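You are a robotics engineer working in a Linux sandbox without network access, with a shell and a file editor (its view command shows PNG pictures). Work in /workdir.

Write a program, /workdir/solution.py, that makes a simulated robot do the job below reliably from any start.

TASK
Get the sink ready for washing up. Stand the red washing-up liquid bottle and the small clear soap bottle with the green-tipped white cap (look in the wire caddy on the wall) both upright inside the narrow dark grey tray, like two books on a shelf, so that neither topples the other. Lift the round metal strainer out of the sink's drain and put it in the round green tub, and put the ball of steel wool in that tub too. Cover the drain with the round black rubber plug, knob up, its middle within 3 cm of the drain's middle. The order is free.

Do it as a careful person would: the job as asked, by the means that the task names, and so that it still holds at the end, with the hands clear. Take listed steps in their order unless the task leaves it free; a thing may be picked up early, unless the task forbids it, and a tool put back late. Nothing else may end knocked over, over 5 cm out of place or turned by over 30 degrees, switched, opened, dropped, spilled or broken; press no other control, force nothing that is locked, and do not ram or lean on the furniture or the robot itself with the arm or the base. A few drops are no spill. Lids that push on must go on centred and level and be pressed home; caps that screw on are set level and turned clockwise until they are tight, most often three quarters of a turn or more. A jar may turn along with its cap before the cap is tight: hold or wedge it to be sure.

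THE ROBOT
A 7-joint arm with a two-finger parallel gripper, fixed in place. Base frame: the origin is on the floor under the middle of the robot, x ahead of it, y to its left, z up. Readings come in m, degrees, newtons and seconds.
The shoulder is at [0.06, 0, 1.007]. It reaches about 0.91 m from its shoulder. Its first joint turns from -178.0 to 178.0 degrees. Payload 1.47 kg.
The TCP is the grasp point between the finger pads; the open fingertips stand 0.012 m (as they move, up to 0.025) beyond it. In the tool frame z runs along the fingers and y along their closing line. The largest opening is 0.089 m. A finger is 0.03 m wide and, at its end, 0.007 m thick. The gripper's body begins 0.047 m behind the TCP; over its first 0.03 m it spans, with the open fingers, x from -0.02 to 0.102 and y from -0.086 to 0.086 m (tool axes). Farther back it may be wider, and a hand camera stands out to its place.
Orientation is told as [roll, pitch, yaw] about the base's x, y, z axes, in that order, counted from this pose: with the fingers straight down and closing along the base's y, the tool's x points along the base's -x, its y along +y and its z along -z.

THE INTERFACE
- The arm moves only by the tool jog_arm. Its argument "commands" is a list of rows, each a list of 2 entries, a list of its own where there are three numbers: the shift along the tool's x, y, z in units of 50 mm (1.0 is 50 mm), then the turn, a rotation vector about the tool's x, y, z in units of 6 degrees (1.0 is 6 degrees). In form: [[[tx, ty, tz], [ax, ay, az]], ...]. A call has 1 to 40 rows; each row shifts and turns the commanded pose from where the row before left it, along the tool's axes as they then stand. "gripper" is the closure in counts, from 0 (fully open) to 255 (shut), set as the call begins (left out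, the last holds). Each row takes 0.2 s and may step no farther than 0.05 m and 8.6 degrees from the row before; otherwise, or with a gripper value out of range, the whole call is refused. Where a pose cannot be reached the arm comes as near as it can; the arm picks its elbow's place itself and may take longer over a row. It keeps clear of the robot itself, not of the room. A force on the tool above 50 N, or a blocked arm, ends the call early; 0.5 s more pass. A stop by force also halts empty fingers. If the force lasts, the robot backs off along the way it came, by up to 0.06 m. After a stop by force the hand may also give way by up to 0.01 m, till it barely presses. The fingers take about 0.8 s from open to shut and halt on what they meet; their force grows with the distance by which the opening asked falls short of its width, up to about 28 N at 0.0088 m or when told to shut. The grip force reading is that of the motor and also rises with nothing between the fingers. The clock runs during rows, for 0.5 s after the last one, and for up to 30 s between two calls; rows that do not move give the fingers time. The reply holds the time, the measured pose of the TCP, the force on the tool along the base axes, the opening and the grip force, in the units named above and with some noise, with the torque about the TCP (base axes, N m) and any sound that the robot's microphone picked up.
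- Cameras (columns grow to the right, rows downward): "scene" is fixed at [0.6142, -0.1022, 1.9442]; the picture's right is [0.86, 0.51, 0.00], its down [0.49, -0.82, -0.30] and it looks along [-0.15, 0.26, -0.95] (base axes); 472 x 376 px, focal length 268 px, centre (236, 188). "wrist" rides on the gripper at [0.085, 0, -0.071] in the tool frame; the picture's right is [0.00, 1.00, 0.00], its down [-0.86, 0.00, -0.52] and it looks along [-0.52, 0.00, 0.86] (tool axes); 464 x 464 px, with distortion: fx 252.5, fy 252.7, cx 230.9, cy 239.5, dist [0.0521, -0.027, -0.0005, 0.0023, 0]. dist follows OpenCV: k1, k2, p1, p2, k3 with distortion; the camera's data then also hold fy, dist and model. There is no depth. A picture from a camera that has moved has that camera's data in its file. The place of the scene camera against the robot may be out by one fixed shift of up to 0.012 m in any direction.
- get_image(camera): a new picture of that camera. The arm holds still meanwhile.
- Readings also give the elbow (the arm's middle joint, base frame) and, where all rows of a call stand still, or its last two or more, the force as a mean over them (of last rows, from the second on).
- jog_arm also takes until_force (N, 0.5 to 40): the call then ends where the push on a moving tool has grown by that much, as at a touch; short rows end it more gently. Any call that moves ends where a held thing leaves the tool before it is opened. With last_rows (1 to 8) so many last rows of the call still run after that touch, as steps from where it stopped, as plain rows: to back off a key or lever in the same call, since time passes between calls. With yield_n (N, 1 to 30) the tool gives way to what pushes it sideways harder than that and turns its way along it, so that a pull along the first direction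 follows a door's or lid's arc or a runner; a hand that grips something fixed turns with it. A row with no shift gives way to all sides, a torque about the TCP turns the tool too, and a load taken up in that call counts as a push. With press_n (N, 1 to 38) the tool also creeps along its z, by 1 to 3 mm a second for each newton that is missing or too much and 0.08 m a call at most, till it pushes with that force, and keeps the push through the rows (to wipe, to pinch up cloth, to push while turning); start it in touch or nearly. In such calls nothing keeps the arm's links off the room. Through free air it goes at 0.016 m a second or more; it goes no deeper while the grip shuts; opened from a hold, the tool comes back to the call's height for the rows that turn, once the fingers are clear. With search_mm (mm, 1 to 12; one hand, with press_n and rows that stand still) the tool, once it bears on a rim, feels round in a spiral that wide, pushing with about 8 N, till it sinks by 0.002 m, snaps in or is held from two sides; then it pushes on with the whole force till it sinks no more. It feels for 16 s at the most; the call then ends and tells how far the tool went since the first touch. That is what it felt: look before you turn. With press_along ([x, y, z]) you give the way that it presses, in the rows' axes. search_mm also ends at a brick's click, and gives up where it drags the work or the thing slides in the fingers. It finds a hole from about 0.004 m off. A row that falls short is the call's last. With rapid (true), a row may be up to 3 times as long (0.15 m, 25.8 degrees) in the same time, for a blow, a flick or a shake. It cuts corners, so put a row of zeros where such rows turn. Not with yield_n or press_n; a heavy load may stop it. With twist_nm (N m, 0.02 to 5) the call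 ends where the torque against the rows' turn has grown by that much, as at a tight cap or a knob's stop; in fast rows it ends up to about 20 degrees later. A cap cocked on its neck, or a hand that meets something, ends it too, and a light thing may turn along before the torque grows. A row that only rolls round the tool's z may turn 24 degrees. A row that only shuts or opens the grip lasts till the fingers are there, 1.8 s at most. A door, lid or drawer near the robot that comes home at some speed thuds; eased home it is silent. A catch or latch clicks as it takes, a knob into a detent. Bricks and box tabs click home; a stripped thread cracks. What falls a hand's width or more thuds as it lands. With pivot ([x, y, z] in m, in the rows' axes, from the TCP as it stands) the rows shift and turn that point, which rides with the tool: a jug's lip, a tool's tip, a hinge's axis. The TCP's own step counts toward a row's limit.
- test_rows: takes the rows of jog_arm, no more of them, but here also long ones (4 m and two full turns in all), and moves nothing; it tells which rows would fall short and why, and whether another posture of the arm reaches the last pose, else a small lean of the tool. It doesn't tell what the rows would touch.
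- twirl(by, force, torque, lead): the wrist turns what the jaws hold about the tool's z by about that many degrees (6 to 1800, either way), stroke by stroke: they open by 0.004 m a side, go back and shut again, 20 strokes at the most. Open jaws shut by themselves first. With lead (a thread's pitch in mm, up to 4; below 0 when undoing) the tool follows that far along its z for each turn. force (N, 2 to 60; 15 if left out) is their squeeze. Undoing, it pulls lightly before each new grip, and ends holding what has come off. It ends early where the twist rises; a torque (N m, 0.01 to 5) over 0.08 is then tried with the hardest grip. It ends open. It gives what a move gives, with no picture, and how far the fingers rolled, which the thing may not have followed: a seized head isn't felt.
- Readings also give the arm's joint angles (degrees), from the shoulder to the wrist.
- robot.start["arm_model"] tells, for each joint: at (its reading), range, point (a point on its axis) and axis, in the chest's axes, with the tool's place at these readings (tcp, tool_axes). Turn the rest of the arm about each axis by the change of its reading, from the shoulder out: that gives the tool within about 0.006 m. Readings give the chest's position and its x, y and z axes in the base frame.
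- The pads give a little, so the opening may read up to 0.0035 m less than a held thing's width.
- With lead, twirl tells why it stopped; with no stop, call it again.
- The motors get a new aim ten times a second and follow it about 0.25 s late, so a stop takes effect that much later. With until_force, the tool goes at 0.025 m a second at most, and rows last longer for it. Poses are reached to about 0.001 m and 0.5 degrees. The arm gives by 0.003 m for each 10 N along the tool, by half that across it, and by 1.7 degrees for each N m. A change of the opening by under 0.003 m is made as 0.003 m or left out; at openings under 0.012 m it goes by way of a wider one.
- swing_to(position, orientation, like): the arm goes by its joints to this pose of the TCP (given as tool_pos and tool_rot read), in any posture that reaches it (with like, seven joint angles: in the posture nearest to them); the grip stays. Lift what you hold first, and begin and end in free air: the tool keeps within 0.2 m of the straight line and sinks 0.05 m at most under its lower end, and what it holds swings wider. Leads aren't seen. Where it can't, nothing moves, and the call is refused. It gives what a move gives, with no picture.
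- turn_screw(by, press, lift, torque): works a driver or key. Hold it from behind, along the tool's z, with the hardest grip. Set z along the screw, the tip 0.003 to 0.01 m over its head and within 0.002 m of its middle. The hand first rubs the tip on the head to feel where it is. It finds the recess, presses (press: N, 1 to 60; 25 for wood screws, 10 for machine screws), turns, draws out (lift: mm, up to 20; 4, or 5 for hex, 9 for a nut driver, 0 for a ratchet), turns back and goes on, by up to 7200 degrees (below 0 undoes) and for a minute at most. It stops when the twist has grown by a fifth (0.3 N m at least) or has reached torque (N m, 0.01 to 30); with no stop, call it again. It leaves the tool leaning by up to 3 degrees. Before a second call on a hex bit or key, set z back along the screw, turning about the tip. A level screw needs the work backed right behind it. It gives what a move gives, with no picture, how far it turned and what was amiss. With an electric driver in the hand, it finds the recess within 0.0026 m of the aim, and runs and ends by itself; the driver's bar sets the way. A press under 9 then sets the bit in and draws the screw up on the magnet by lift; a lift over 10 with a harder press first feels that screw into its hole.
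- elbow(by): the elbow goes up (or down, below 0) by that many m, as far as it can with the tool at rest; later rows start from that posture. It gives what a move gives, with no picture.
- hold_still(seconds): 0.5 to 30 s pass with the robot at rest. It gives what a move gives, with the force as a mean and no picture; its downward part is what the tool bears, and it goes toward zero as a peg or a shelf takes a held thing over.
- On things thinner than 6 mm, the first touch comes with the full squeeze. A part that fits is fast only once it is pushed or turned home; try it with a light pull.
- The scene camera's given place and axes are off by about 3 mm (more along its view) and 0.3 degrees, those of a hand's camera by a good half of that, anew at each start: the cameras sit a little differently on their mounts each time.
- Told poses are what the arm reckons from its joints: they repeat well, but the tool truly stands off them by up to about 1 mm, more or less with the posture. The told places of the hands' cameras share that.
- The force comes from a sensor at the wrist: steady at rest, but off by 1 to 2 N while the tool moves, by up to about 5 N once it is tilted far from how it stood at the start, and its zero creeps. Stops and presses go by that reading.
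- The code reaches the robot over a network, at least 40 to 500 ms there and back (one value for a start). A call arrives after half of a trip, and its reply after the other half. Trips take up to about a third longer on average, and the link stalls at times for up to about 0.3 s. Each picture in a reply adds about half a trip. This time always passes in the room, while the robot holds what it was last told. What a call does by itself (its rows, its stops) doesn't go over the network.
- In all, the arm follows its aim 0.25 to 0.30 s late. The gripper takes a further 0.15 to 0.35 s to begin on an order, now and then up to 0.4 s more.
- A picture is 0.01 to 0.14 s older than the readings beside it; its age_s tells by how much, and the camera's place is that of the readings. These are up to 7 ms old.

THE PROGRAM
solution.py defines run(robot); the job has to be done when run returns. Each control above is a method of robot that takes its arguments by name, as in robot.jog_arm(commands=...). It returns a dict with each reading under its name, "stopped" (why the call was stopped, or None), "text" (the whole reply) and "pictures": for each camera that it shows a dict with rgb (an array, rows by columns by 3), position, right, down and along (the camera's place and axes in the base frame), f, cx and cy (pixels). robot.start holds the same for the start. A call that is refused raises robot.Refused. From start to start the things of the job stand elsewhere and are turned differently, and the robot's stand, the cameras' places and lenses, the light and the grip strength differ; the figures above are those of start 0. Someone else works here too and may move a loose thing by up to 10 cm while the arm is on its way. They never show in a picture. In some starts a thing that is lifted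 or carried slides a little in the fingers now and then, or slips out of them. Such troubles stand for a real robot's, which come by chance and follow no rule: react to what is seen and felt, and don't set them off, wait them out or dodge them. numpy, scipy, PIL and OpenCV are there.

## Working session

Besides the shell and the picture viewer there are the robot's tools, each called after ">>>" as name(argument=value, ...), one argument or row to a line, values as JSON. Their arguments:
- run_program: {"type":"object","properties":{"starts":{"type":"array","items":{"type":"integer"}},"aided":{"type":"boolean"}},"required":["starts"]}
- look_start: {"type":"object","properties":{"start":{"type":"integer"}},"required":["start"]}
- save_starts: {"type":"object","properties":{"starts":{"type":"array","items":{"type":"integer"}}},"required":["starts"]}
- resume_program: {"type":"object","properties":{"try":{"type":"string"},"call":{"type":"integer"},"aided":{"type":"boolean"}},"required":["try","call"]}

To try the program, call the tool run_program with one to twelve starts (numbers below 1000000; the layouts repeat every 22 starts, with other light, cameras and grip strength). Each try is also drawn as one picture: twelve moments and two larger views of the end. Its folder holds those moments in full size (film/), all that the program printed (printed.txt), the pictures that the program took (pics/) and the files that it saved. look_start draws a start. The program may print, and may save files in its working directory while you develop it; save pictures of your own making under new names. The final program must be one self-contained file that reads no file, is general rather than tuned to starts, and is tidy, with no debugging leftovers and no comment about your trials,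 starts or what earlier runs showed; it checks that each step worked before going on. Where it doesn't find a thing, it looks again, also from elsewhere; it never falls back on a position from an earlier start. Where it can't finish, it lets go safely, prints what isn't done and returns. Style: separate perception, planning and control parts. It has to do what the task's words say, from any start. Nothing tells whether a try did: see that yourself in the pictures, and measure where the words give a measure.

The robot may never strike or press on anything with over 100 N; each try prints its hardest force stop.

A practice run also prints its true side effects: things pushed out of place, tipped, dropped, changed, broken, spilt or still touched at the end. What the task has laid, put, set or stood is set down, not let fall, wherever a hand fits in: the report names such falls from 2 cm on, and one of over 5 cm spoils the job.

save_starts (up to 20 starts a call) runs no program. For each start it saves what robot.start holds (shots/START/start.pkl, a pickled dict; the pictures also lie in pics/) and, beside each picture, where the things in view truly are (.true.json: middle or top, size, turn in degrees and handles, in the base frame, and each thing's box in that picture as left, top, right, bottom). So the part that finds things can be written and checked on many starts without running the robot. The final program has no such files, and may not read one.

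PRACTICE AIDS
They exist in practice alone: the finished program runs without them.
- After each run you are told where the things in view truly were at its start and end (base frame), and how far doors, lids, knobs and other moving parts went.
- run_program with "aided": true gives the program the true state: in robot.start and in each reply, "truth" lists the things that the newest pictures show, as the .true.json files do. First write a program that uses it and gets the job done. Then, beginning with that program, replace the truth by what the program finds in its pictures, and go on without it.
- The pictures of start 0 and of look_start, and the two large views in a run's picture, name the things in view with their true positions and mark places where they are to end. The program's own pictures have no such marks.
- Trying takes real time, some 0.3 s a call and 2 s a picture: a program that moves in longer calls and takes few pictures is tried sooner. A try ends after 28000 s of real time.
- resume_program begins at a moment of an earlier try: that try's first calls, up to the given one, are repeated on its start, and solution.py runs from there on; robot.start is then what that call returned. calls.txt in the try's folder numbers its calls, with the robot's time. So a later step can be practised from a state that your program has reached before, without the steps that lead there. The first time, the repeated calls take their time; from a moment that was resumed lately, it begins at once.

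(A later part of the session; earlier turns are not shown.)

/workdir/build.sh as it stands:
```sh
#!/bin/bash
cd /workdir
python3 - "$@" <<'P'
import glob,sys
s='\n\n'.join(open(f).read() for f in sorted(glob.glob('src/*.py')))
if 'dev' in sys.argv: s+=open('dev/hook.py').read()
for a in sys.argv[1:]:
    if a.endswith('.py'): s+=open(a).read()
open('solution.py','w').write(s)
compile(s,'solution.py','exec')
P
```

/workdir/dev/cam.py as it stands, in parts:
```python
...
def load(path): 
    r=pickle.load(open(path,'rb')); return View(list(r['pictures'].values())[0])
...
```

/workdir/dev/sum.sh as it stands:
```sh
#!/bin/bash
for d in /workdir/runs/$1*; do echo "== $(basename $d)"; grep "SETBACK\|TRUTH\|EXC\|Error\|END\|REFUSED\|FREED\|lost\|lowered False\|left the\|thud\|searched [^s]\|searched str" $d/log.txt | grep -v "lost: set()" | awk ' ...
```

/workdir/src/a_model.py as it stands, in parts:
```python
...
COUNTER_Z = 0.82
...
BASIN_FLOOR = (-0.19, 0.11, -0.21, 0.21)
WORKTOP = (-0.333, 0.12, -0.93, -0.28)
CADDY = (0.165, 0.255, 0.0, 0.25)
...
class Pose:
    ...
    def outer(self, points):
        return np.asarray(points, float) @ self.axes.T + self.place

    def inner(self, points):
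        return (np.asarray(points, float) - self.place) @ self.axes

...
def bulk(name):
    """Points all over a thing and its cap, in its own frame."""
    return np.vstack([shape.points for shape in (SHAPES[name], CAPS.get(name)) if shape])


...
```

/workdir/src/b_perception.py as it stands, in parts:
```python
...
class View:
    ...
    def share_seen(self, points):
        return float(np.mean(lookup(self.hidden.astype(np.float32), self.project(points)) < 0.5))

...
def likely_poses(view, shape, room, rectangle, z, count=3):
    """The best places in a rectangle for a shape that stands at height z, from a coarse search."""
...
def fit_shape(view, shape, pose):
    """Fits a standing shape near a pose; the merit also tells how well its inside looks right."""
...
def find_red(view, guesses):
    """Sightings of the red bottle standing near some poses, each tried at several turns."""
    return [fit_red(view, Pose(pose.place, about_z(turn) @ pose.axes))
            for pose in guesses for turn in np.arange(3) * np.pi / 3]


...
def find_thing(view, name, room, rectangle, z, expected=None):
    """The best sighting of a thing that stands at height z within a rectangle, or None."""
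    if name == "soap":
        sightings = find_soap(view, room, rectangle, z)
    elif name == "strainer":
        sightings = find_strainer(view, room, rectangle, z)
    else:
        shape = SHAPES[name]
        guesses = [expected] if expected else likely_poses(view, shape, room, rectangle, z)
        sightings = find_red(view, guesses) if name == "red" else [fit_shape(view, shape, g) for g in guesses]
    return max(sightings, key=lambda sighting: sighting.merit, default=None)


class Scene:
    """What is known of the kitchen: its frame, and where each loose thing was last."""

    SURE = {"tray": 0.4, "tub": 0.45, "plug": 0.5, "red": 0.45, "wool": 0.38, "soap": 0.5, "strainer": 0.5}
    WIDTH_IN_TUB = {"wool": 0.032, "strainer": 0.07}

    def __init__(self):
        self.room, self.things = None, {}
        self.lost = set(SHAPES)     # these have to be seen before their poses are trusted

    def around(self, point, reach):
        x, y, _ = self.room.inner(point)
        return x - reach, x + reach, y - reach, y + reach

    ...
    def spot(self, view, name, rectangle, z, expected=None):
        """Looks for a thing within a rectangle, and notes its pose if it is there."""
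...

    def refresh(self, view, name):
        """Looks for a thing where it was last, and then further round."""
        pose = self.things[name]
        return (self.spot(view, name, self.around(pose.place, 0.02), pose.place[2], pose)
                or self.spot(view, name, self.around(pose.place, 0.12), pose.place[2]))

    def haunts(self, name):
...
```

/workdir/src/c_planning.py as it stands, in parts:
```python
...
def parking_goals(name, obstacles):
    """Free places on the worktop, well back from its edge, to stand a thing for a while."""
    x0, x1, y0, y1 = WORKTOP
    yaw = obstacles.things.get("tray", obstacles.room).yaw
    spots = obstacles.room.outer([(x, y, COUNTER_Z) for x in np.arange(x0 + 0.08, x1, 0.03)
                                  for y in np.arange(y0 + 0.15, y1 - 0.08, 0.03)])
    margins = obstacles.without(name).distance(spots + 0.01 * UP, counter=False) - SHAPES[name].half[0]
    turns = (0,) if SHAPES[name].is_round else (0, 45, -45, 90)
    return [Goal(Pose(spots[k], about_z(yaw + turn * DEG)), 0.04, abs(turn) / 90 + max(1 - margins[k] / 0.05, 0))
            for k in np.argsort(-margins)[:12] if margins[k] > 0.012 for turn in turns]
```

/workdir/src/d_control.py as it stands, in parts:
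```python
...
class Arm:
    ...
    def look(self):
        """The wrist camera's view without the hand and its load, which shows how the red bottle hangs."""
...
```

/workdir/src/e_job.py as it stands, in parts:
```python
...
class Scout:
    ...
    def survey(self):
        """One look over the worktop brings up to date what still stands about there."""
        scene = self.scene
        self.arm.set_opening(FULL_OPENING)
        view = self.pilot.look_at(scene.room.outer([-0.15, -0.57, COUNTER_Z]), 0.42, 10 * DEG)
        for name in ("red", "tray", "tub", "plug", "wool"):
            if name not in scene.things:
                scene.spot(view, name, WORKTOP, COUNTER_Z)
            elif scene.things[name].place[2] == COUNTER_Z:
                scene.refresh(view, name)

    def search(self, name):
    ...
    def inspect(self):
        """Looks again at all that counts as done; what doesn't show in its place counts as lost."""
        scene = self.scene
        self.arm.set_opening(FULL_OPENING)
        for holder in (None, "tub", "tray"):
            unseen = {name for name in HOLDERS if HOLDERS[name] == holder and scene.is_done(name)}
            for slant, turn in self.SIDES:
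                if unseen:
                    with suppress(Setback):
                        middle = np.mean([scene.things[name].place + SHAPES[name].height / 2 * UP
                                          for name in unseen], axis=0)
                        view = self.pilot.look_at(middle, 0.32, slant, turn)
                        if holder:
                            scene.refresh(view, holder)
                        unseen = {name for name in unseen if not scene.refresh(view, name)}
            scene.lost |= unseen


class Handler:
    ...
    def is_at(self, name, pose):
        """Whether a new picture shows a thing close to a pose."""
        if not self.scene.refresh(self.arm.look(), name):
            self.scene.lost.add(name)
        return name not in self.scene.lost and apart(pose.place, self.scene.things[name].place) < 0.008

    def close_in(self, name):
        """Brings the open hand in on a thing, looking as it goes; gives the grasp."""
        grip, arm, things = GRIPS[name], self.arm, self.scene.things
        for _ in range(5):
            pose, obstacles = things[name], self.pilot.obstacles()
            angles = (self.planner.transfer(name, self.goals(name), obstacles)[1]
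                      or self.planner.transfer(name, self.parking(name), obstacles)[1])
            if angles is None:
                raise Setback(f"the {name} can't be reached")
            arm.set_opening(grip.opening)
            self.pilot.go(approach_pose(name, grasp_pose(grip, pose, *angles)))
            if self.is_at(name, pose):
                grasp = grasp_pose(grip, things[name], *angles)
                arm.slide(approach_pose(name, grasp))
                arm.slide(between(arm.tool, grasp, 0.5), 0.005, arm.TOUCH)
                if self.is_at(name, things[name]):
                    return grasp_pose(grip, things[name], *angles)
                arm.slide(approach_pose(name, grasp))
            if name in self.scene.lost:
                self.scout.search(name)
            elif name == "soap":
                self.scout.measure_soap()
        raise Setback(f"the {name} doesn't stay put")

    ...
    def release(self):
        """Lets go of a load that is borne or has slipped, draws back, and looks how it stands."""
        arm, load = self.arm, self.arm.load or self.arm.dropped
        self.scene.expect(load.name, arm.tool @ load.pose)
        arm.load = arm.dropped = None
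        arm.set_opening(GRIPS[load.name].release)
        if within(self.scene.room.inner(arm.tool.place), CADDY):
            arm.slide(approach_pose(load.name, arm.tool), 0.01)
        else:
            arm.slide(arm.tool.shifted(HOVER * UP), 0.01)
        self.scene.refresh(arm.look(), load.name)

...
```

View /workdir/view/a.png

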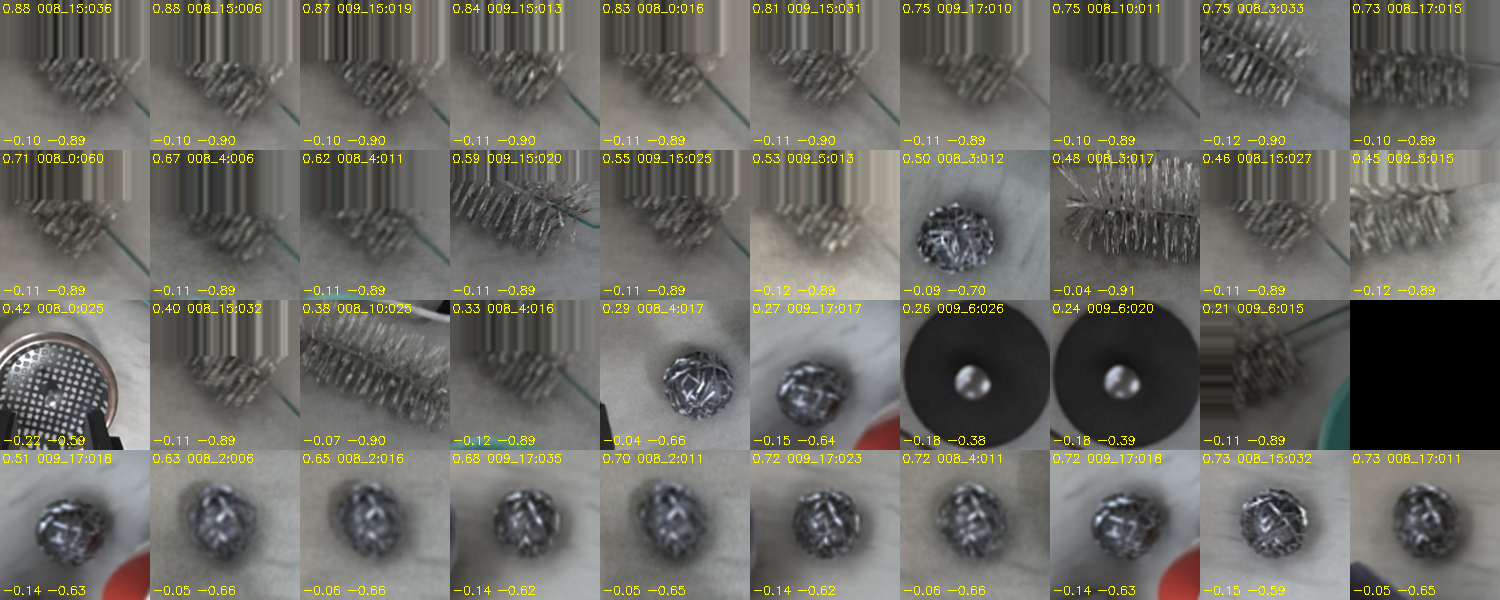

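```bash
cd /workdir && python3 - <<'E'
p='src/a_model.py'; s=open(p).read()
s=s.replace("WORKTOP = (-0.333, 0.12, -0.93, -0.28)","WORKTOP = (-0.333, 0.12, -0.862, -0.28)     # from the sink to the bottle brush")
open(p,'w').write(s)
p='src/c_planning.py'; s=open(p).read()
s=s.replace("np.arange(y0 + 0.15, y1 - 0.08, 0.03)","np.arange(y0 + 0.08, y1 - 0.08, 0.03)")
open(p,'w').write(s)
p='src/b_perception.py'; s=open(p).read()
s=s.replace('''        guesses = [expected] if expected else likely_poses(view, shape, room, rectangle, z)
        sightings = find_red(view, guesses) if name == "red" else [fit_shape(view, shape, g) for g in guesses]
    return max(sightings, key=lambda sighting: sighting.merit, default=None)
''','''        guesses = likely_poses(view, shape, room, rectangle, z) + ([expected] if expected else [])
        sightings = find_red(view, guesses) if name == "red" else [fit_shape(view, shape, g) for g in guesses]
    return max((sighting for sighting in sightings if room.inner(sighting.pose.place)[1] > WORKTOP[2]),
               key=lambda sighting: sighting.merit, default=None)
''')
s=s.replace('"wool": 0.38,','"wool": 0.45,')
s=s.replace('''    def refresh(self, view, name):
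        """Looks for a thing where it was last, and then further round."""
        pose = self.things[name]
        return (self.spot(view, name, self.around(pose.place, 0.02), pose.place[2], pose)
                or self.spot(view, name, self.around(pose.place, 0.12), pose.place[2]))
''','''    def confirm(self, view, name):
        """Looks for a thing where it was last."""
        pose = self.things[name]
        return self.spot(view, name, self.around(pose.place, 0.02), pose.place[2], pose)

    def refresh(self, view, name):
        """Looks for a thing where it was last, and then further round."""
        place = self.things[name].place
        return self.confirm(view, name) or self.spot(view, name, self.around(place, 0.12), place[2])
''')
open(p,'w').write(s)
p='src/e_job.py'; s=open(p).read()
s=s.replace("        if not self.scene.refresh(self.arm.look(), name):\n","        if not self.scene.confirm(self.arm.look(), name):\n")
s=s.replace("        self.scene.refresh(arm.look(), load.name)","        self.scene.confirm(arm.look(), load.name)")
s=s.replace("if not scene.refresh(view, name)}","if not scene.confirm(view, name)}")
s=s.replace('''            if angles is None:
                raise Setback''','''            if angles is None:
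                self.scene.lost.add(name)
                raise Setback''')
s=s.replace('''            elif scene.things[name].place[2] == COUNTER_Z:
                scene.refresh(view, name)
''','''            elif scene.things[name].place[2] == COUNTER_Z and not scene.refresh(view, name):
                if view.share_seen(scene.things[name].outer(bulk(name))) > 0.9:
                    scene.lost.add(name)
''')
open(p,'w').write(s)
E
./build.sh dev; cd dev; python3 e2.py '009*' tray,tub,red,wool,plug,soap | cut -c1-190
```

```text
plug counter is_at 19 | merit med 0.93 low 0.65(009_6:034) 0.87(009_15:015) | err med 2.8 hi 4.5(009_17:018 m0.92) 4.4(009_17:019 m0.93) | yaw 0.0
plug counter line_up 5 | merit med 0.90 low 0.87(009_17:014) 0.88(009_5:016) | err med 3.1 hi 3.8(009_17:014 m0.87) 3.6(009_17:013 m0.94) | yaw 0.0
plug counter release 4 | merit med 0.92 low 0.79(009_15:018) 0.80(009_17:015) | err med 2.9 hi 4.0(009_17:015 m0.80) 3.2(009_6:019 m0.94) | yaw 0.0
plug counter survey 25 | merit med 0.94 low 0.87(009_15:031) 0.88(009_15:019) | err med 3.0 hi 3.6(009_6:013 m0.91) 3.4(009_6:007 m0.91) | yaw 0.0
plug z0.65 inspect 4 | merit med 0.94 low 0.77(009_5:038) 0.93(009_6:036) | err med 2.2 hi 2.9(009_17:040 m0.94) 2.6(009_6:036 m0.93) | yaw 0.0
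plug z0.65 release 4 | merit med 0.99 low 0.79(009_5:037) 0.98(009_17:039) | err med 1.7 hi 2.4(009_17:039 m0.98) 2.3(009_6:035 m0.99) | yaw 0.0
red counter is_at 10 | merit med 0.71 low 0.65(009_5:015) 0.67(009_17:019) | err med 3.1 hi 3.6(009_6:015 m0.80) 3.6(009_6:014 m0.86) | yaw 5.6
red counter survey 9 | merit med 0.94 low 0.83(009_5:007) 0.83(009_5:013) | err med 2.0 hi 3.0(009_17:010 m0.95) 2.8(009_17:007 m0.96) | yaw 5.0
red z0.82 inspect 4 | merit med 0.74 low 0.71(009_17:042) 0.73(009_15:037) | err med 1.7 hi 2.5(009_17:042 m0.71) 2.5(009_6:038 m0.80) | yaw 11.6
red z0.82 release 4 | merit med 0.87 low 0.81(009_5:018) 0.83(009_6:019) | err med 1.8 hi 3.4(009_6:019 m0.83) 2.2(009_15:018 m0.95) | yaw 10.6
red z0.82 survey 16 | merit med 0.65 low 0.53(009_17:026) 0.53(009_17:027) | err med 2.2 hi 3.8(009_17:025 m0.57) 2.7(009_5:028 m0.74) | yaw 12.5
soap z0.82 inspect 4 | merit med 1.00 low 1.00(009_15:037) 1.00(009_17:042) | err med 2.2 hi 3.1(009_6:038 m1.00) 2.6(009_5:040 m1.00) | yaw 0.0
soap z0.82 is_at 1 | merit med 0.73 low 0.73(009_17:024) | err med 2.6 hi 2.6(009_17:024 m0.73) | yaw 0.0
soap z0.82 line_up 7 | merit med 1.00 low 0.81(009_5:017) 0.84(009_5:016) | err med 2.0 hi 3.1(009_6:017 m1.00) 2.6(009_5:016 m0.84) | yaw 0.0
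soap z0.82 release 7 | merit med 1.00 low 0.71(009_5:012) 0.96(009_17:015) | err med 1.9 hi 3.9(009_17:015 m0.96) 2.9(009_17:022 m1.00) | yaw 0.0
soap z0.82 survey 20 | merit med 1.00 low 0.77(009_15:025) 0.79(009_15:031) | err med 2.8 hi 6.3(009_6:013 m0.97) 5.3(009_6:020 m1.00) | yaw 0.0
soap z0.94 is_at 8 | merit med 1.00 low 1.00(009_17:011) 1.00(009_17:012) | err med 2.1 hi 2.6(009_6:009 m1.00) 2.5(009_6:008 m1.00) | yaw 0.0
soap z0.94 measure_soap 12 | merit med 1.00 low 1.00(009_17:005) 1.00(009_17:004) | err med 2.2 hi 4.0(009_5:004 m1.00) 3.0(009_15:004 m1.00) | yaw 0.0
soap z0.94 search 4 | merit med 1.00 low 0.96(009_5:003) 1.00(009_17:003) | err med 0.7 hi 3.6(009_5:003 m0.96) 1.7(009_15:003 m1.00) | yaw 0.0
tray counter inspect 4 | merit med 0.89 low 0.81(009_17:042) 0.87(009_5:040) | err med 2.3 hi 4.6(009_5:040 m0.87) 3.8(009_17:042 m0.81) | yaw 1.0
tray counter is_at 2 | merit med 0.65 low 0.57(009_5:014) 0.65(009_17:024) | err med 0.5 hi 3.0(009_5:014 m0.57) 0.5(009_17:024 m0.65) | yaw 1.0
tray counter line_up 11 | merit med 0.85 low 0.62(009_17:013) 0.80(009_5:016) | err med 3.2 hi 4.4(009_17:013 m0.62) 4.2(009_5:016 m0.80) | yaw 0.9
tray counter release 5 | merit med 0.86 low 0.84(009_5:018) 0.85(009_17:022) | err med 3.3 hi 4.0(009_5:018 m0.84) 3.8(009_6:019 m0.86) | yaw 1.1
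tray counter survey 25 | merit med 0.58 low 0.49(009_6:007) 0.51(009_5:028) | err med 3.4 hi 5.4(009_5:028 m0.51) 5.2(009_5:034 m0.56) | yaw 1.9
tub counter inspect 5 | merit med 0.99 low 0.37(009_5:040) 0.78(009_6:037) | err med 2.3 hi 2.7(009_5:039 m0.99) 2.7(009_17:041 m1.00) | yaw 0.0
tub counter is_at 10 | merit med 0.99 low 0.82(009_6:016) 0.84(009_6:014) | err med 3.5 hi 4.0(009_6:014 m0.84) 4.0(009_6:016 m0.82) | yaw 0.0
tub counter line_up 14 | merit med 1.00 low 0.47(009_6:018) 0.66(009_6:017) | err med 1.9 hi 3.7(009_6:029 m0.81) 3.2(009_6:023 m0.87) | yaw 0.0
tub counter release 6 | merit med 0.91 low 0.38(009_6:019) 0.75(009_5:027) | err med 2.5 hi 3.8(009_6:019 m0.38) 3.3(009_6:031 m0.91) | yaw 0.0
tub counter search 1 | merit med 0.72 low 0.72(009_5:022) | err med 3.0 hi 3.0(009_5:022 m0.72) | yaw 0.0
tub counter survey 25 | merit med 0.75 low 0.70(009_6:032) 0.72(009_17:029) | err med 1.9 hi 4.1(009_17:010 m0.84) 3.8(009_17:023 m0.73) | yaw 0.0
wool counter inspect 2 | merit med 0.94 low 0.78(009_17:042) 0.94(009_17:041) | err med 2.7 hi 3.1(009_17:042 m0.78) 2.7(009_17:041 m0.94) | yaw 0.0
wool counter is_at 18 | merit med 0.98 low 0.73(009_17:018) 0.81(009_5:024) | err med 2.6 hi 5.7(009_5:023 m0.99) 3.9(009_5:015 m0.95) | yaw 0.0
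wool counter line_up 13 | merit med 0.76 low 0.59(009_5:016) 0.60(009_17:020) | err med 2.9 hi 6.3(009_17:032 m0.96) 4.6(009_17:014 m0.85) | yaw 0.0
wool counter release 6 | merit med 0.91 low 0.63(009_5:018) 0.72(009_6:019) | err med 2.6 hi 4.4(009_17:015 m0.91) 3.8(009_6:019 m0.72) | yaw 0.0
wool counter search 1 | merit med 0.88 low 0.88(009_5:022) | err med 1.6 hi 1.6(009_5:022 m0.88) | yaw 0.0
wool counter survey 19 | merit med 0.77 low 0.65(009_5:019) 0.67(009_6:020) | err med 4.1 hi 8.9(009_6:007 m0.87) 6.2(009_17:010 m0.75) | yaw 0.0
wool z0.82 line_up 4 | merit med 0.88 low 0.84(009_5:031) 0.85(009_5:032) | err med 3.4 hi 6.2(009_15:028 m0.92) 5.1(009_5:032 m0.85) | yaw 0.0
wool z0.82 release 3 | merit med 0.90 low 0.87(009_5:027) 0.90(009_6:025) | err med 6.5 hi 7.0(009_6:025 m0.90) 6.5(009_5:027 m0.87) | yaw 0.0
wool z0.82 survey 3 | merit med 0.49 low 0.29(009_15:025) 0.49(009_5:028) | err med 12.6 hi 13.2(009_6:026 m0.87) 12.6(009_5:028 m0.49) | yaw 0.0
```

>>> run_program(
  starts=[1,7,8,9,11,12,13,17],
  aided=true,
)

```text
start 1: the program ran to its end; ended at 269 s after 146 calls; force stops 0; side effects: none; picture: runs/010_start1/film.png
truly, at the start (base frame, m): washing-up liquid bottle middle [0.358, -0.505, 0.921], turned 10.0 degrees; door tray top [0.536, -0.378, 0.824], turned 99.0 degrees; dish soap bottle middle [0.795, 0.1, 0.995], turned -90.0 degrees; drain strainer middle [0.597, 0.047, 0.629], turned -90.0 degrees; small plastic tub middle [0.384, -0.685, 0.852], turned -33.0 degrees; steel scourer middle [0.55, -0.61, 0.835], turned -90.0 degrees; sink plug middle [0.354, -0.348, 0.835], turned -67.0 degrees; plug hole top [0.597, 0.047, 0.654], turned -90.0 degrees; cap of the red washing-up liquid bottle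 middle [0.358, -0.505, 1.018], turned 10.0 degrees; rubber band end middle [0.679, -0.184, 0.985]; storage tray middle [0.536, -0.378, 0.861], turned 99.0 degrees; swivel spout middle [0.676, -0.157, 0.958], turned to 41.0 degrees (shut 41.0, open 0.0); rubber band middle [0.716, -0.12, 1.026]; rubber band middle [0.719, -0.117, 1.025]; rubber band middle [0.724, -0.113, 1.025]; rubber band middle [0.727, -0.11, 1.025]
truly, at the end (base frame, m): washing-up liquid bottle middle [0.55, -0.424, 0.925], turned 95.0 degrees; door tray top [0.536, -0.378, 0.824], turned 100.0 degrees; dish soap bottle middle [0.526, -0.332, 0.875], turned -78.0 degrees; drain strainer middle [0.374, -0.682, 0.85], turned -128.0 degrees; small plastic tub middle [0.384, -0.685, 0.852], turned -33.0 degrees; steel scourer middle [0.413, -0.707, 0.839], turned -51.0 degrees; sink plug middle [0.597, 0.047, 0.669], turned -13.0 degrees; plug hole top [0.597, 0.047, 0.654], turned -90.0 degrees; cap of the red washing-up liquid bottle middle [0.55, -0.424, 1.022], turned 95.0 degrees; soap bottle cap middle [0.526, -0.332, 0.932], turned -78.0 degrees; storage tray middle [0.536, -0.378, 0.861], turned 100.0 degrees; swivel spout middle [0.676, -0.157, 0.958], turned to 41.0 degrees (shut 41.0, open 0.0); microfibre towel middle [0.78, -0.227, 1.189], its own corners [[0.793, -0.171, 1.033], [0.794, -0.28, 1.072], [0.768, -0.268, 1.079], [0.767, -0.197, 1.063]], 6% lying open; wire utensil holder middle [0.722, -0.422, 0.935], turned -90.0 degrees; mixer lever middle [0.75, -0.09, 1.071], turned to -0.0 degrees (shut 0.0, open 24.0); cutting board middle [0.828, -0.45, 0.949], turned -90.0 degrees
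truly, parts that move: swivel spout turns from 41 (shut) to 0 (open) degrees: 41 at the start, 41 to 41 on the way, 41 at the end; filter tap knob turns from 0 (shut) to 90 (open) degrees: -0 at the start, -0 to -0 on the way, -0 at the end; mixer lever turns from 0 (shut) to 24 (open) degrees: -0 at the start, -0 to -0 on the way, -0 at the end; hot-cold swing of the mixer lever turns from 41 (shut) to -41 (open) degrees: 41 at the start, 41 to 41 on the way, 41 at the end

start 7: the program ran to its end; ended at 319 s after 166 calls; force stops 0; side effects: none; picture: runs/010_start7/film.png
truly, at the start (base frame, m): washing-up liquid bottle middle [0.281, -0.521, 0.921], turned 85.0 degrees; door tray top [0.509, -0.439, 0.824], turned 119.0 degrees; dish soap bottle middle [0.76, 0.102, 0.995], turned -85.0 degrees; drain strainer middle [0.547, 0.047, 0.629], turned -90.0 degrees; small plastic tub middle [0.308, -0.699, 0.852], turned 26.0 degrees; steel scourer middle [0.483, -0.615, 0.835], turned 163.0 degrees; sink plug middle [0.338, -0.39, 0.835], turned 102.0 degrees; plug hole top [0.547, 0.047, 0.654], turned -90.0 degrees; rubber band end middle [0.629, -0.184, 0.985]; rubber band middle [0.666, -0.12, 1.026]; rubber band middle [0.669, -0.117, 1.025]; swivel spout middle [0.626, -0.157, 0.958], turned to 41.0 degrees (shut 41.0, open 0.0); rubber band middle [0.674, -0.113, 1.025]; microfibre towel middle [0.73, -0.227, 1.189], its own corners [[0.743, -0.171, 1.033], [0.744, -0.28, 1.072], [0.718, -0.268, 1.079], [0.717, -0.197, 1.063]], 6% lying open; rubber band middle [0.677, -0.11, 1.025]; rubber band middle [0.68, -0.107, 1.025]
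truly, at the end (base frame, m): washing-up liquid bottle middle [0.531, -0.473, 0.925], turned 115.0 degrees; door tray top [0.509, -0.439, 0.824], turned 119.0 degrees; dish soap bottle middle [0.485, -0.394, 0.875], turned 123.0 degrees; drain strainer middle [0.3, -0.691, 0.851], turned -126.0 degrees; small plastic tub middle [0.309, -0.703, 0.852], turned 26.0 degrees; steel scourer middle [0.324, -0.738, 0.839], turned 94.0 degrees; sink plug middle [0.55, 0.048, 0.669], turned 155.0 degrees; plug hole top [0.547, 0.047, 0.654], turned -90.0 degrees; cap of the red washing-up liquid bottle middle [0.531, -0.473, 1.022], turned 115.0 degrees; soap bottle cap middle [0.485, -0.394, 0.932], turned 123.0 degrees; storage tray middle [0.509, -0.439, 0.861], turned 119.0 degrees; wire utensil holder middle [0.672, -0.422, 0.935], turned -90.0 degrees; swivel spout middle [0.626, -0.157, 0.958], turned to 41.0 degrees (shut 41.0, open 0.0); microfibre towel middle [0.73, -0.227, 1.189], its own corners [[0.743, -0.171, 1.033], [0.744, -0.28, 1.072], [0.718, -0.268, 1.079], [0.717, -0.197, 1.063]], 6% lying open; cutting board middle [0.778, -0.45, 0.949], turned -90.0 degrees; mixer lever middle [0.7, -0.09, 1.071], turned to -0.0 degrees (shut 0.0, open 24.0)
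truly, parts that move: swivel spout turns from 41 (shut) to 0 (open) degrees: 41 at the start, 41 to 41 on the way, 41 at the end; mixer lever turns from 0 (shut) to 24 (open) degrees: -0 at the start, -0 to -0 on the way, -0 at the end; top drawer of the right unit slides from 0 (shut) to 455 (open) mm: 0 at the start, 0 to 0 on the way, 0 at the end

start 8: the program ran to its end; ended at 301 s after 161 calls; force stops 0; side effects: none; picture: runs/010_start8/film.png
truly, at the start (base frame, m): washing-up liquid bottle middle [0.494, -0.049, 0.921], turned 40.0 degrees; door tray top [0.566, 0.17, 0.824], turned -45.0 degrees; dish soap bottle middle [0.385, 0.739, 0.995], turned -45.0 degrees; drain strainer middle [0.283, 0.562, 0.629], turned -45.0 degrees; small plastic tub middle [0.635, -0.138, 0.852], turned -2.0 degrees; steel scourer middle [0.745, -0.024, 0.835], turned -104.0 degrees; sink plug middle [0.403, 0.102, 0.835], turned -166.0 degrees; plug hole top [0.283, 0.562, 0.654], turned -45.0 degrees; rubber band end middle [0.503, 0.456, 0.985]; rubber band middle [0.484, 0.528, 1.026]; rubber band middle [0.485, 0.532, 1.025]; rubber band middle [0.485, 0.539, 1.025]; swivel spout middle [0.482, 0.473, 0.958], turned to 41.0 degrees (shut 41.0, open 0.0); rubber band middle [0.485, 0.543, 1.025]; microfibre towel middle [0.606, 0.497, 1.189], its own corners [[0.575, 0.546, 1.033], [0.653, 0.469, 1.072], [0.626, 0.46, 1.079], [0.575, 0.51, 1.063]], 6% lying open; rubber band middle [0.486, 0.546, 1.025]
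truly, at the end (base frame, m): washing-up liquid bottle middle [0.609, 0.139, 0.925], turned 130.0 degrees; door tray top [0.567, 0.171, 0.824], turned -44.0 degrees; dish soap bottle middle [0.531, 0.205, 0.875], turned -44.0 degrees; drain strainer middle [0.624, -0.146, 0.853], turned -99.0 degrees; small plastic tub middle [0.635, -0.138, 0.852], turned -2.0 degrees; steel scourer middle [0.661, -0.153, 0.839], turned -70.0 degrees; sink plug middle [0.284, 0.562, 0.669], turned -117.0 degrees; plug hole top [0.283, 0.562, 0.654], turned -45.0 degrees; cap of the red washing-up liquid bottle middle [0.609, 0.139, 1.022], turned 130.0 degrees; soap bottle cap middle [0.531, 0.205, 0.932], turned -44.0 degrees; storage tray middle [0.567, 0.171, 0.861], turned -44.0 degrees; wire utensil holder middle [0.703, 0.318, 0.935], turned -45.0 degrees; swivel spout middle [0.482, 0.473, 0.958], turned to 41.0 degrees (shut 41.0, open 0.0); microfibre towel middle [0.606, 0.497, 1.189], its own corners [[0.575, 0.546, 1.033], [0.653, 0.469, 1.072], [0.626, 0.46, 1.079], [0.575, 0.51, 1.063]], 6% lying open; cutting board middle [0.797, 0.374, 0.949], turned -45.0 degrees; mixer lever middle [0.487, 0.574, 1.071], turned to -0.0 degrees (shut 0.0, open 24.0)
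truly, parts that move: swivel spout turns from 41 (shut) to 0 (open) degrees: 41 at the start, 41 to 41 on the way, 41 at the end; mixer lever turns from 0 (shut) to 24 (open) degrees: -0 at the start, -0 to -0 on the way, -0 at the end; hot-cold swing of the mixer lever turns from 41 (shut) to -41 (open) degrees: 41 at the start, 41 to 41 on the way, 41 at the end; top drawer of the right unit slides from 0 (shut) to 455 (open) mm: 0 at the start, 0 to 0 on the way, 0 at the end

start 9: the program ran to its end; ended at 364 s after 206 calls; force stops 0; side effects: none; picture: runs/010_start9/film.png
truly, at the start (base frame, m): washing-up liquid bottle middle [0.261, -0.403, 0.921], turned -37.0 degrees; door tray top [0.522, -0.324, 0.824], turned 105.0 degrees; dish soap bottle middle [0.745, 0.2, 0.995], turned -90.0 degrees; drain strainer middle [0.547, 0.147, 0.629], turned -90.0 degrees; small plastic tub middle [0.329, -0.623, 0.852], turned -96.0 degrees; steel scourer middle [0.5, -0.51, 0.835], turned -90.0 degrees; sink plug middle [0.318, -0.225, 0.836], turned -5.0 degrees; plug hole top [0.547, 0.147, 0.654], turned -90.0 degrees; rubber band middle [0.666, -0.02, 1.026]; rubber band middle [0.669, -0.017, 1.025]; rubber band middle [0.674, -0.013, 1.025]; rubber band middle [0.677, -0.01, 1.025]; mixer lever middle [0.7, 0.01, 1.071], turned to -0.0 degrees (shut 0.0, open 24.0); rubber band middle [0.68, -0.007, 1.025]; rubber band middle [0.683, -0.005, 1.024]; swivel spout middle [0.626, -0.057, 0.958], turned to 41.0 degrees (shut 41.0, open 0.0)
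truly, at the end (base frame, m): washing-up liquid bottle middle [0.529, -0.367, 0.925], turned -74.0 degrees; door tray top [0.522, -0.324, 0.824], turned 105.0 degrees; dish soap bottle middle [0.507, -0.275, 0.875], turned -77.0 degrees; drain strainer middle [0.319, -0.617, 0.851], turned -130.0 degrees; small plastic tub middle [0.329, -0.623, 0.852], turned -96.0 degrees; steel scourer middle [0.349, -0.651, 0.839], turned 177.0 degrees; sink plug middle [0.548, 0.15, 0.669], turned 99.0 degrees; plug hole top [0.547, 0.147, 0.654], turned -90.0 degrees; cap of the red washing-up liquid bottle middle [0.529, -0.367, 1.022], turned -74.0 degrees; soap bottle cap middle [0.507, -0.275, 0.932], turned -77.0 degrees; storage tray middle [0.522, -0.324, 0.861], turned 105.0 degrees; wire utensil holder middle [0.672, -0.322, 0.935], turned -90.0 degrees; swivel spout middle [0.626, -0.057, 0.958], turned to 41.0 degrees (shut 41.0, open 0.0); microfibre towel middle [0.73, -0.127, 1.189], its own corners [[0.743, -0.071, 1.033], [0.744, -0.18, 1.072], [0.718, -0.168, 1.079], [0.717, -0.097, 1.063]], 6% lying open; cutting board middle [0.778, -0.35, 0.949], turned -90.0 degrees; mixer lever middle [0.7, 0.01, 1.071], turned to -0.0 degrees (shut 0.0, open 24.0)
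truly, parts that move: mixer lever turns from 0 (shut) to 24 (open) degrees: -0 at the start, -0 to -0 on the way, -0 at the end; swivel spout turns from 41 (shut) to 0 (open) degrees: 41 at the start, 41 to 41 on the way, 41 at the end; filter tap knob turns from 0 (shut) to 90 (open) degrees: -0 at the start, -0 to -0 on the way, -0 at the end; hot-cold swing of the mixer lever turns from 41 (shut) to -41 (open) degrees: 41 at the start, 41 to 41 on the way, 41 at the end; top drawer of the right unit slides from 0 (shut) to 455 (open) mm: 0 at the start, 0 to 0 on the way, 0 at the end

start 11: the program ran to its end; ended at 353 s after 199 calls; force stops 0; side effects: none; picture: runs/010_start11/film.png
truly, at the start (base frame, m): washing-up liquid bottle middle [0.348, -0.492, 0.921], turned -55.0 degrees; door tray top [0.479, -0.387, 0.824], turned 100.0 degrees; dish soap bottle middle [0.745, 0.15, 0.995], turned -90.0 degrees; drain strainer middle [0.547, 0.097, 0.629], turned -90.0 degrees; small plastic tub middle [0.38, -0.64, 0.852], turned -90.0 degrees; steel scourer middle [0.5, -0.56, 0.835], turned -90.0 degrees; sink plug middle [0.313, -0.341, 0.835], turned -110.0 degrees; plug hole top [0.547, 0.097, 0.654], turned -90.0 degrees; rubber band middle [0.666, -0.07, 1.026]; rubber band middle [0.669, -0.067, 1.025]; mixer lever middle [0.7, -0.04, 1.071], turned to -0.0 degrees (shut 0.0, open 24.0); rubber band middle [0.674, -0.063, 1.025]; rubber band middle [0.677, -0.06, 1.025]; rubber band middle [0.68, -0.057, 1.025]; rubber band middle [0.683, -0.055, 1.024]; rubber band end middle [0.629, -0.134, 0.985]
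truly, at the end (base frame, m): washing-up liquid bottle middle [0.462, -0.344, 0.925], turned -72.0 degrees; door tray top [0.477, -0.386, 0.824], turned 103.0 degrees; dish soap bottle middle [0.483, -0.434, 0.875], turned 101.0 degrees; drain strainer middle [0.369, -0.64, 0.851], turned -119.0 degrees; small plastic tub middle [0.381, -0.641, 0.852], turned -90.0 degrees; steel scourer middle [0.411, -0.655, 0.839], turned 1.0 degrees; sink plug middle [0.549, 0.093, 0.669], turned -48.0 degrees; plug hole top [0.547, 0.097, 0.654], turned -90.0 degrees; cap of the red washing-up liquid bottle middle [0.462, -0.344, 1.022], turned -72.0 degrees; soap bottle cap middle [0.483, -0.434, 0.932], turned 101.0 degrees; storage tray middle [0.477, -0.386, 0.861], turned 103.0 degrees; wire utensil holder middle [0.672, -0.372, 0.935], turned -90.0 degrees; swivel spout middle [0.626, -0.107, 0.958], turned to 41.0 degrees (shut 41.0, open 0.0); microfibre towel middle [0.73, -0.177, 1.189], its own corners [[0.743, -0.121, 1.033], [0.744, -0.23, 1.072], [0.718, -0.218, 1.079], [0.717, -0.147, 1.063]], 6% lying open; cutting board middle [0.778, -0.4, 0.949], turned -90.0 degrees; mixer lever middle [0.7, -0.04, 1.071], turned to -0.0 degrees (shut 0.0, open 24.0)
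truly, parts that move: mixer lever turns from 0 (shut) to 24 (open) degrees: -0 at the start, -0 to -0 on the way, -0 at the end; swivel spout turns from 41 (shut) to 0 (open) degrees: 41 at the start, 41 to 41 on the way, 41 at the end; filter tap knob turns from 0 (shut) to 90 (open) degrees: -0 at the start, -0 to -0 on the way, -0 at the end; hot-cold swing of the mixer lever turns from 41 (shut) to -41 (open) degrees: 41 at the start, 41 to 41 on the way, 41 at the end

start 12: the program ran to its end; ended at 251 s after 147 calls; force stops 0; side effects: none; picture: runs/010_start12/film.png
truly, at the start (base frame, m): washing-up liquid bottle middle [0.296, -0.481, 0.921], turned -21.0 degrees; door tray top [0.485, -0.406, 0.824], turned -74.0 degrees; dish soap bottle middle [0.745, 0.1, 0.995], turned -90.0 degrees; drain strainer middle [0.547, 0.047, 0.629], turned -90.0 degrees; small plastic tub middle [0.354, -0.698, 0.852], turned 64.0 degrees; steel scourer middle [0.5, -0.61, 0.835], turned -90.0 degrees; sink plug middle [0.321, -0.338, 0.835], turned 33.0 degrees; plug hole top [0.547, 0.047, 0.654], turned -90.0 degrees; cap of the red washing-up liquid bottle middle [0.296, -0.481, 1.018], turned -21.0 degrees; rubber band end middle [0.629, -0.184, 0.985]; rubber band middle [0.666, -0.12, 1.026]; microfibre towel middle [0.73, -0.227, 1.189], its own corners [[0.743, -0.171, 1.033], [0.744, -0.28, 1.072], [0.718, -0.268, 1.079], [0.717, -0.197, 1.063]], 6% lying open; rubber band middle [0.669, -0.117, 1.025]; swivel spout middle [0.626, -0.157, 0.958], turned to 41.0 degrees (shut 41.0, open 0.0); rubber band middle [0.674, -0.113, 1.025]; rubber band middle [0.677, -0.11, 1.025]
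truly, at the end (base frame, m): washing-up liquid bottle middle [0.494, -0.456, 0.925], turned -73.0 degrees; door tray top [0.485, -0.406, 0.824], turned -74.0 degrees; dish soap bottle middle [0.47, -0.358, 0.875], turned -72.0 degrees; drain strainer middle [0.344, -0.687, 0.856], turned -148.0 degrees; small plastic tub middle [0.356, -0.7, 0.852], turned 65.0 degrees; steel scourer middle [0.375, -0.733, 0.839], turned -66.0 degrees; sink plug middle [0.548, 0.048, 0.669], turned 92.0 degrees; plug hole top [0.547, 0.047, 0.654], turned -90.0 degrees; cap of the red washing-up liquid bottle middle [0.494, -0.456, 1.022], turned -73.0 degrees; soap bottle cap middle [0.47, -0.358, 0.932], turned -72.0 degrees; storage tray middle [0.485, -0.406, 0.861], turned -74.0 degrees; swivel spout middle [0.626, -0.157, 0.958], turned to 41.0 degrees (shut 41.0, open 0.0); wire utensil holder middle [0.672, -0.422, 0.935], turned -90.0 degrees; rubber band middle [0.666, -0.12, 1.026]; microfibre towel middle [0.73, -0.227, 1.189], its own corners [[0.743, -0.171, 1.033], [0.744, -0.28, 1.072], [0.718, -0.268, 1.079], [0.717, -0.197, 1.063]], 6% lying open; rubber band middle [0.669, -0.117, 1.025]
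truly, parts that move: swivel spout turns from 41 (shut) to 0 (open) degrees: 41 at the start, 41 to 41 on the way, 41 at the end; mixer lever turns from 0 (shut) to 24 (open) degrees: -0 at the start, -0 to -0 on the way, -0 at the end; hot-cold swing of the mixer lever turns from 41 (shut) to -41 (open) degrees: 41 at the start, 41 to 41 on the way, 41 at the end; filter tap knob turns from 0 (shut) to 90 (open) degrees: -0 at the start, -0 to -0 on the way, -0 at the end

start 13: the program ran to its end; ended at 270 s after 158 calls; force stops 0; side effects: none; picture: runs/010_start13/film.png
truly, at the start (base frame, m): washing-up liquid bottle middle [0.273, -0.489, 0.921], turned -132.0 degrees; door tray top [0.471, -0.367, 0.824], turned 107.0 degrees; dish soap bottle middle [0.745, 0.15, 0.995], turned -90.0 degrees; drain strainer middle [0.547, 0.097, 0.629], turned -90.0 degrees; small plastic tub middle [0.317, -0.654, 0.852], turned -71.0 degrees; steel scourer middle [0.458, -0.629, 0.835], turned 170.0 degrees; sink plug middle [0.273, -0.34, 0.835], turned 116.0 degrees; plug hole top [0.547, 0.097, 0.654], turned -90.0 degrees; rubber band end middle [0.629, -0.133, 0.985]; rubber band middle [0.666, -0.07, 1.026]; rubber band middle [0.669, -0.067, 1.025]; rubber band middle [0.674, -0.062, 1.025]; swivel spout middle [0.626, -0.107, 0.958], turned to 41.0 degrees (shut 41.0, open 0.0); rubber band middle [0.677, -0.06, 1.025]; rubber band middle [0.68, -0.057, 1.025]; rubber band middle [0.683, -0.055, 1.024]
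truly, at the end (base frame, m): washing-up liquid bottle middle [0.48, -0.411, 0.925], turned -72.0 degrees; door tray top [0.471, -0.367, 0.824], turned 107.0 degrees; dish soap bottle middle [0.457, -0.319, 0.875], turned 109.0 degrees; drain strainer middle [0.314, -0.648, 0.851], turned -164.0 degrees; small plastic tub middle [0.317, -0.654, 0.852], turned -71.0 degrees; steel scourer middle [0.334, -0.686, 0.839], turned -152.0 degrees; sink plug middle [0.548, 0.097, 0.669], turned -173.0 degrees; plug hole top [0.547, 0.097, 0.654], turned -90.0 degrees; cap of the red washing-up liquid bottle middle [0.48, -0.411, 1.022], turned -72.0 degrees; soap bottle cap middle [0.457, -0.319, 0.932], turned 109.0 degrees; storage tray middle [0.471, -0.367, 0.861], turned 107.0 degrees; swivel spout middle [0.626, -0.107, 0.958], turned to 41.0 degrees (shut 41.0, open 0.0); wire utensil holder middle [0.672, -0.372, 0.935], turned -90.0 degrees; microfibre towel middle [0.73, -0.177, 1.189], its own corners [[0.743, -0.121, 1.033], [0.744, -0.23, 1.072], [0.718, -0.218, 1.079], [0.717, -0.146, 1.063]], 6% lying open; mixer lever middle [0.7, -0.039, 1.071], turned to -0.0 degrees (shut 0.0, open 24.0); cutting board middle [0.778, -0.4, 0.949], turned -90.0 degrees
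truly, parts that move: swivel spout turns from 41 (shut) to 0 (open) degrees: 41 at the start, 41 to 41 on the way, 41 at the end; mixer lever turns from 0 (shut) to 24 (open) degrees: -0 at the start, -0 to -0 on the way, -0 at the end; filter tap knob turns from 0 (shut) to 90 (open) degrees: -0 at the start, -0 to -0 on the way, -0 at the end; hot-cold swing of the mixer lever turns from 41 (shut) to -41 (open) degrees: 41 at the start, 41 to 41 on the way, 41 at the end; top drawer of the right unit slides from 0 (shut) to 455 (open) mm: 0 at the start, 0 to 0 on the way, 0 at the end

start 17: the program ran to its end; ended at 275 s after 151 calls; force stops 0; side effects: none; picture: runs/010_start17/film.png
truly, at the start (base frame, m): washing-up liquid bottle middle [0.383, -0.544, 0.921], turned 5.0 degrees; door tray top [0.52, -0.43, 0.824], turned -90.0 degrees; dish soap bottle middle [0.795, 0.1, 0.995], turned -90.0 degrees; drain strainer middle [0.597, 0.047, 0.629], turned -90.0 degrees; small plastic tub middle [0.337, -0.704, 0.852], turned -99.0 degrees; steel scourer middle [0.55, -0.61, 0.835], turned -90.0 degrees; sink plug middle [0.392, -0.391, 0.835], turned 172.0 degrees; plug hole top [0.597, 0.047, 0.654], turned -90.0 degrees
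truly, at the end (base frame, m): washing-up liquid bottle middle [0.526, -0.477, 0.925], turned 91.0 degrees; door tray top [0.52, -0.43, 0.824], turned -90.0 degrees; dish soap bottle middle [0.518, -0.379, 0.875], turned -92.0 degrees; drain strainer middle [0.328, -0.693, 0.857], turned -149.0 degrees; small plastic tub middle [0.339, -0.707, 0.852], turned -99.0 degrees; steel scourer middle [0.356, -0.741, 0.839], turned -77.0 degrees; sink plug middle [0.599, 0.048, 0.669], turned -124.0 degrees; plug hole top [0.597, 0.047, 0.654], turned -90.0 degrees; cap of the red washing-up liquid bottle middle [0.526, -0.477, 1.022], turned 91.0 degrees; soap bottle cap middle [0.518, -0.379, 0.932], turned -92.0 degrees; storage tray middle [0.52, -0.43, 0.861], turned -90.0 degrees; swivel spout middle [0.676, -0.157, 0.958], turned to 41.0 degrees (shut 41.0, open 0.0); wire utensil holder middle [0.722, -0.422, 0.935], turned -90.0 degrees; microfibre towel middle [0.78, -0.227, 1.189], its own corners [[0.793, -0.171, 1.033], [0.794, -0.28, 1.072], [0.768, -0.268, 1.079], [0.767, -0.197, 1.063]], 6% lying open; rubber band middle [0.716, -0.12, 1.026]; mixer lever middle [0.75, -0.09, 1.071], turned to -0.0 degrees (shut 0.0, open 24.0)
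truly, parts that move: swivel spout turns from 41 (shut) to 0 (open) degrees: 41 at the start, 41 to 41 on the way, 41 at the end; mixer lever turns from 0 (shut) to 24 (open) degrees: -0 at the start, -0 to -0 on the way, -0 at the end; hot-cold swing of the mixer lever turns from 41 (shut) to -41 (open) degrees: 41 at the start, 41 to 41 on the way, 41 at the end; top drawer of the right unit slides from 0 (shut) to 455 (open) mm: 0 at the start, 0 to 0 on the way, 0 at the end
```

```bash
cd /workdir && dev/sum.sh 010
```

```text
== 010_start1
 209.0    TRUTH wool [0.406, -0.703, 0.839] -> [0.411, -0.707, 0.839] yaw -49.0 -50.0 tilt 0
 268.5 END cpu 15 undone [] {'wool': 1, 'soap': 1, 'red': 1, 'strainer': 1, 'plug': 1}
== 010_start11
  92.5    jog_arm [0.7423, 0.145, 1.1294] w 0.0 F [-0.2, -0.2, 0.0]  stopped in row 13: the held thing left the tool; the commande
  92.5 SETBACK in pick the soap slipped
  97.3 FREED
 184.2    swing_to [0.3914, -0.3937, 1.1503] w 0.0 F [-0.2, 0.0, 0.3]  the held thing left the tool; the commanded pose is now the
 184.2 SETBACK in line_up the red slipped
 189.2 FREED
 209.1    TRUTH red [0.43, -0.406, 0.921] -> [0.424, -0.412, 0.923] yaw -75.0 -75.0 tilt 17
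 222.4 lowered False 76.4 mm
 233.5 lowered False 76.0 mm
 352.8 END cpu 19 undone [] {'wool': 1, 'soap': 2, 'red': 2, 'strainer': 1, 'plug': 1}
== 010_start12
 197.1    TRUTH wool [0.37, -0.728, 0.839] -> [0.375, -0.733, 0.839] yaw -62.0 -66.0 tilt 0
 250.9 END cpu 15 undone [] {'wool': 1, 'soap': 1, 'red': 1, 'strainer': 1, 'plug': 1}
== 010_start13
 217.7    TRUTH strainer [0.31, -0.64, 0.863] -> [0.314, -0.648, 0.851] yaw -168.0 -164.0 tilt 34
 217.7    TRUTH wool [0.323, -0.664, 0.839] -> [0.334, -0.686, 0.839] yaw -154.0 -152.0 tilt 0
 269.5 END cpu 16 undone [] {'wool': 1, 'soap': 1, 'red': 1, 'strainer': 1, 'plug': 1}
== 010_start17
 213.4    TRUTH wool [0.351, -0.734, 0.839] -> [0.356, -0.741, 0.839] yaw -75.0 -77.0 tilt 0
 274.6 END cpu 15 undone [] {'wool': 1, 'soap': 1, 'red': 1, 'strainer': 1, 'plug': 1}
== 010_start7
 115.3    swing_to [0.4113, -0.4774, 1.1687] w 0.0 F [4.5, 3.8, -0.3]  the held thing left the tool; the commanded pose is now the
 115.3 SETBACK in line_up the red slipped
 120.5 FREED
 259.2    TRUTH tub [0.308, -0.699, 0.852] -> [0.309, -0.703, 0.852] yaw 26.0 26.0 tilt 0
 259.2    TRUTH wool [0.32, -0.728, 0.839] -> [0.324, -0.738, 0.839] yaw 92.0 94.0 tilt 0
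 318.9 END cpu 18 undone [] {'soap': 1, 'red': 2, 'wool': 1, 'strainer': 1, 'plug': 1}
== 010_start8
  39.9    TRUTH wool [0.745, -0.024, 0.835] -> [0.747, 0.029, 0.835] yaw -104.0 -103.0 tilt 0
  46.8 searched wool
 300.4 END cpu 16 undone [] {'wool': 1, 'soap': 1, 'red': 1, 'strainer': 1, 'plug': 1}
== 010_start9
 186.5 SETBACK in line_up the tray doesn't stay put
 201.2 FREED
 295.8    TRUTH wool [0.346, -0.647, 0.839] -> [0.349, -0.651, 0.839] yaw 176.0 177.0 tilt 0
 312.0    TRUTH plug [0.318, -0.225, 0.836] -> [0.297, -0.285, 0.835] yaw -5.0 -5.0 tilt 0
 317.5 searched plug
 364.0 END cpu 19 undone [] {'wool': 1, 'soap': 1, 'red': 2, 'strainer': 1, 'plug': 1}
```

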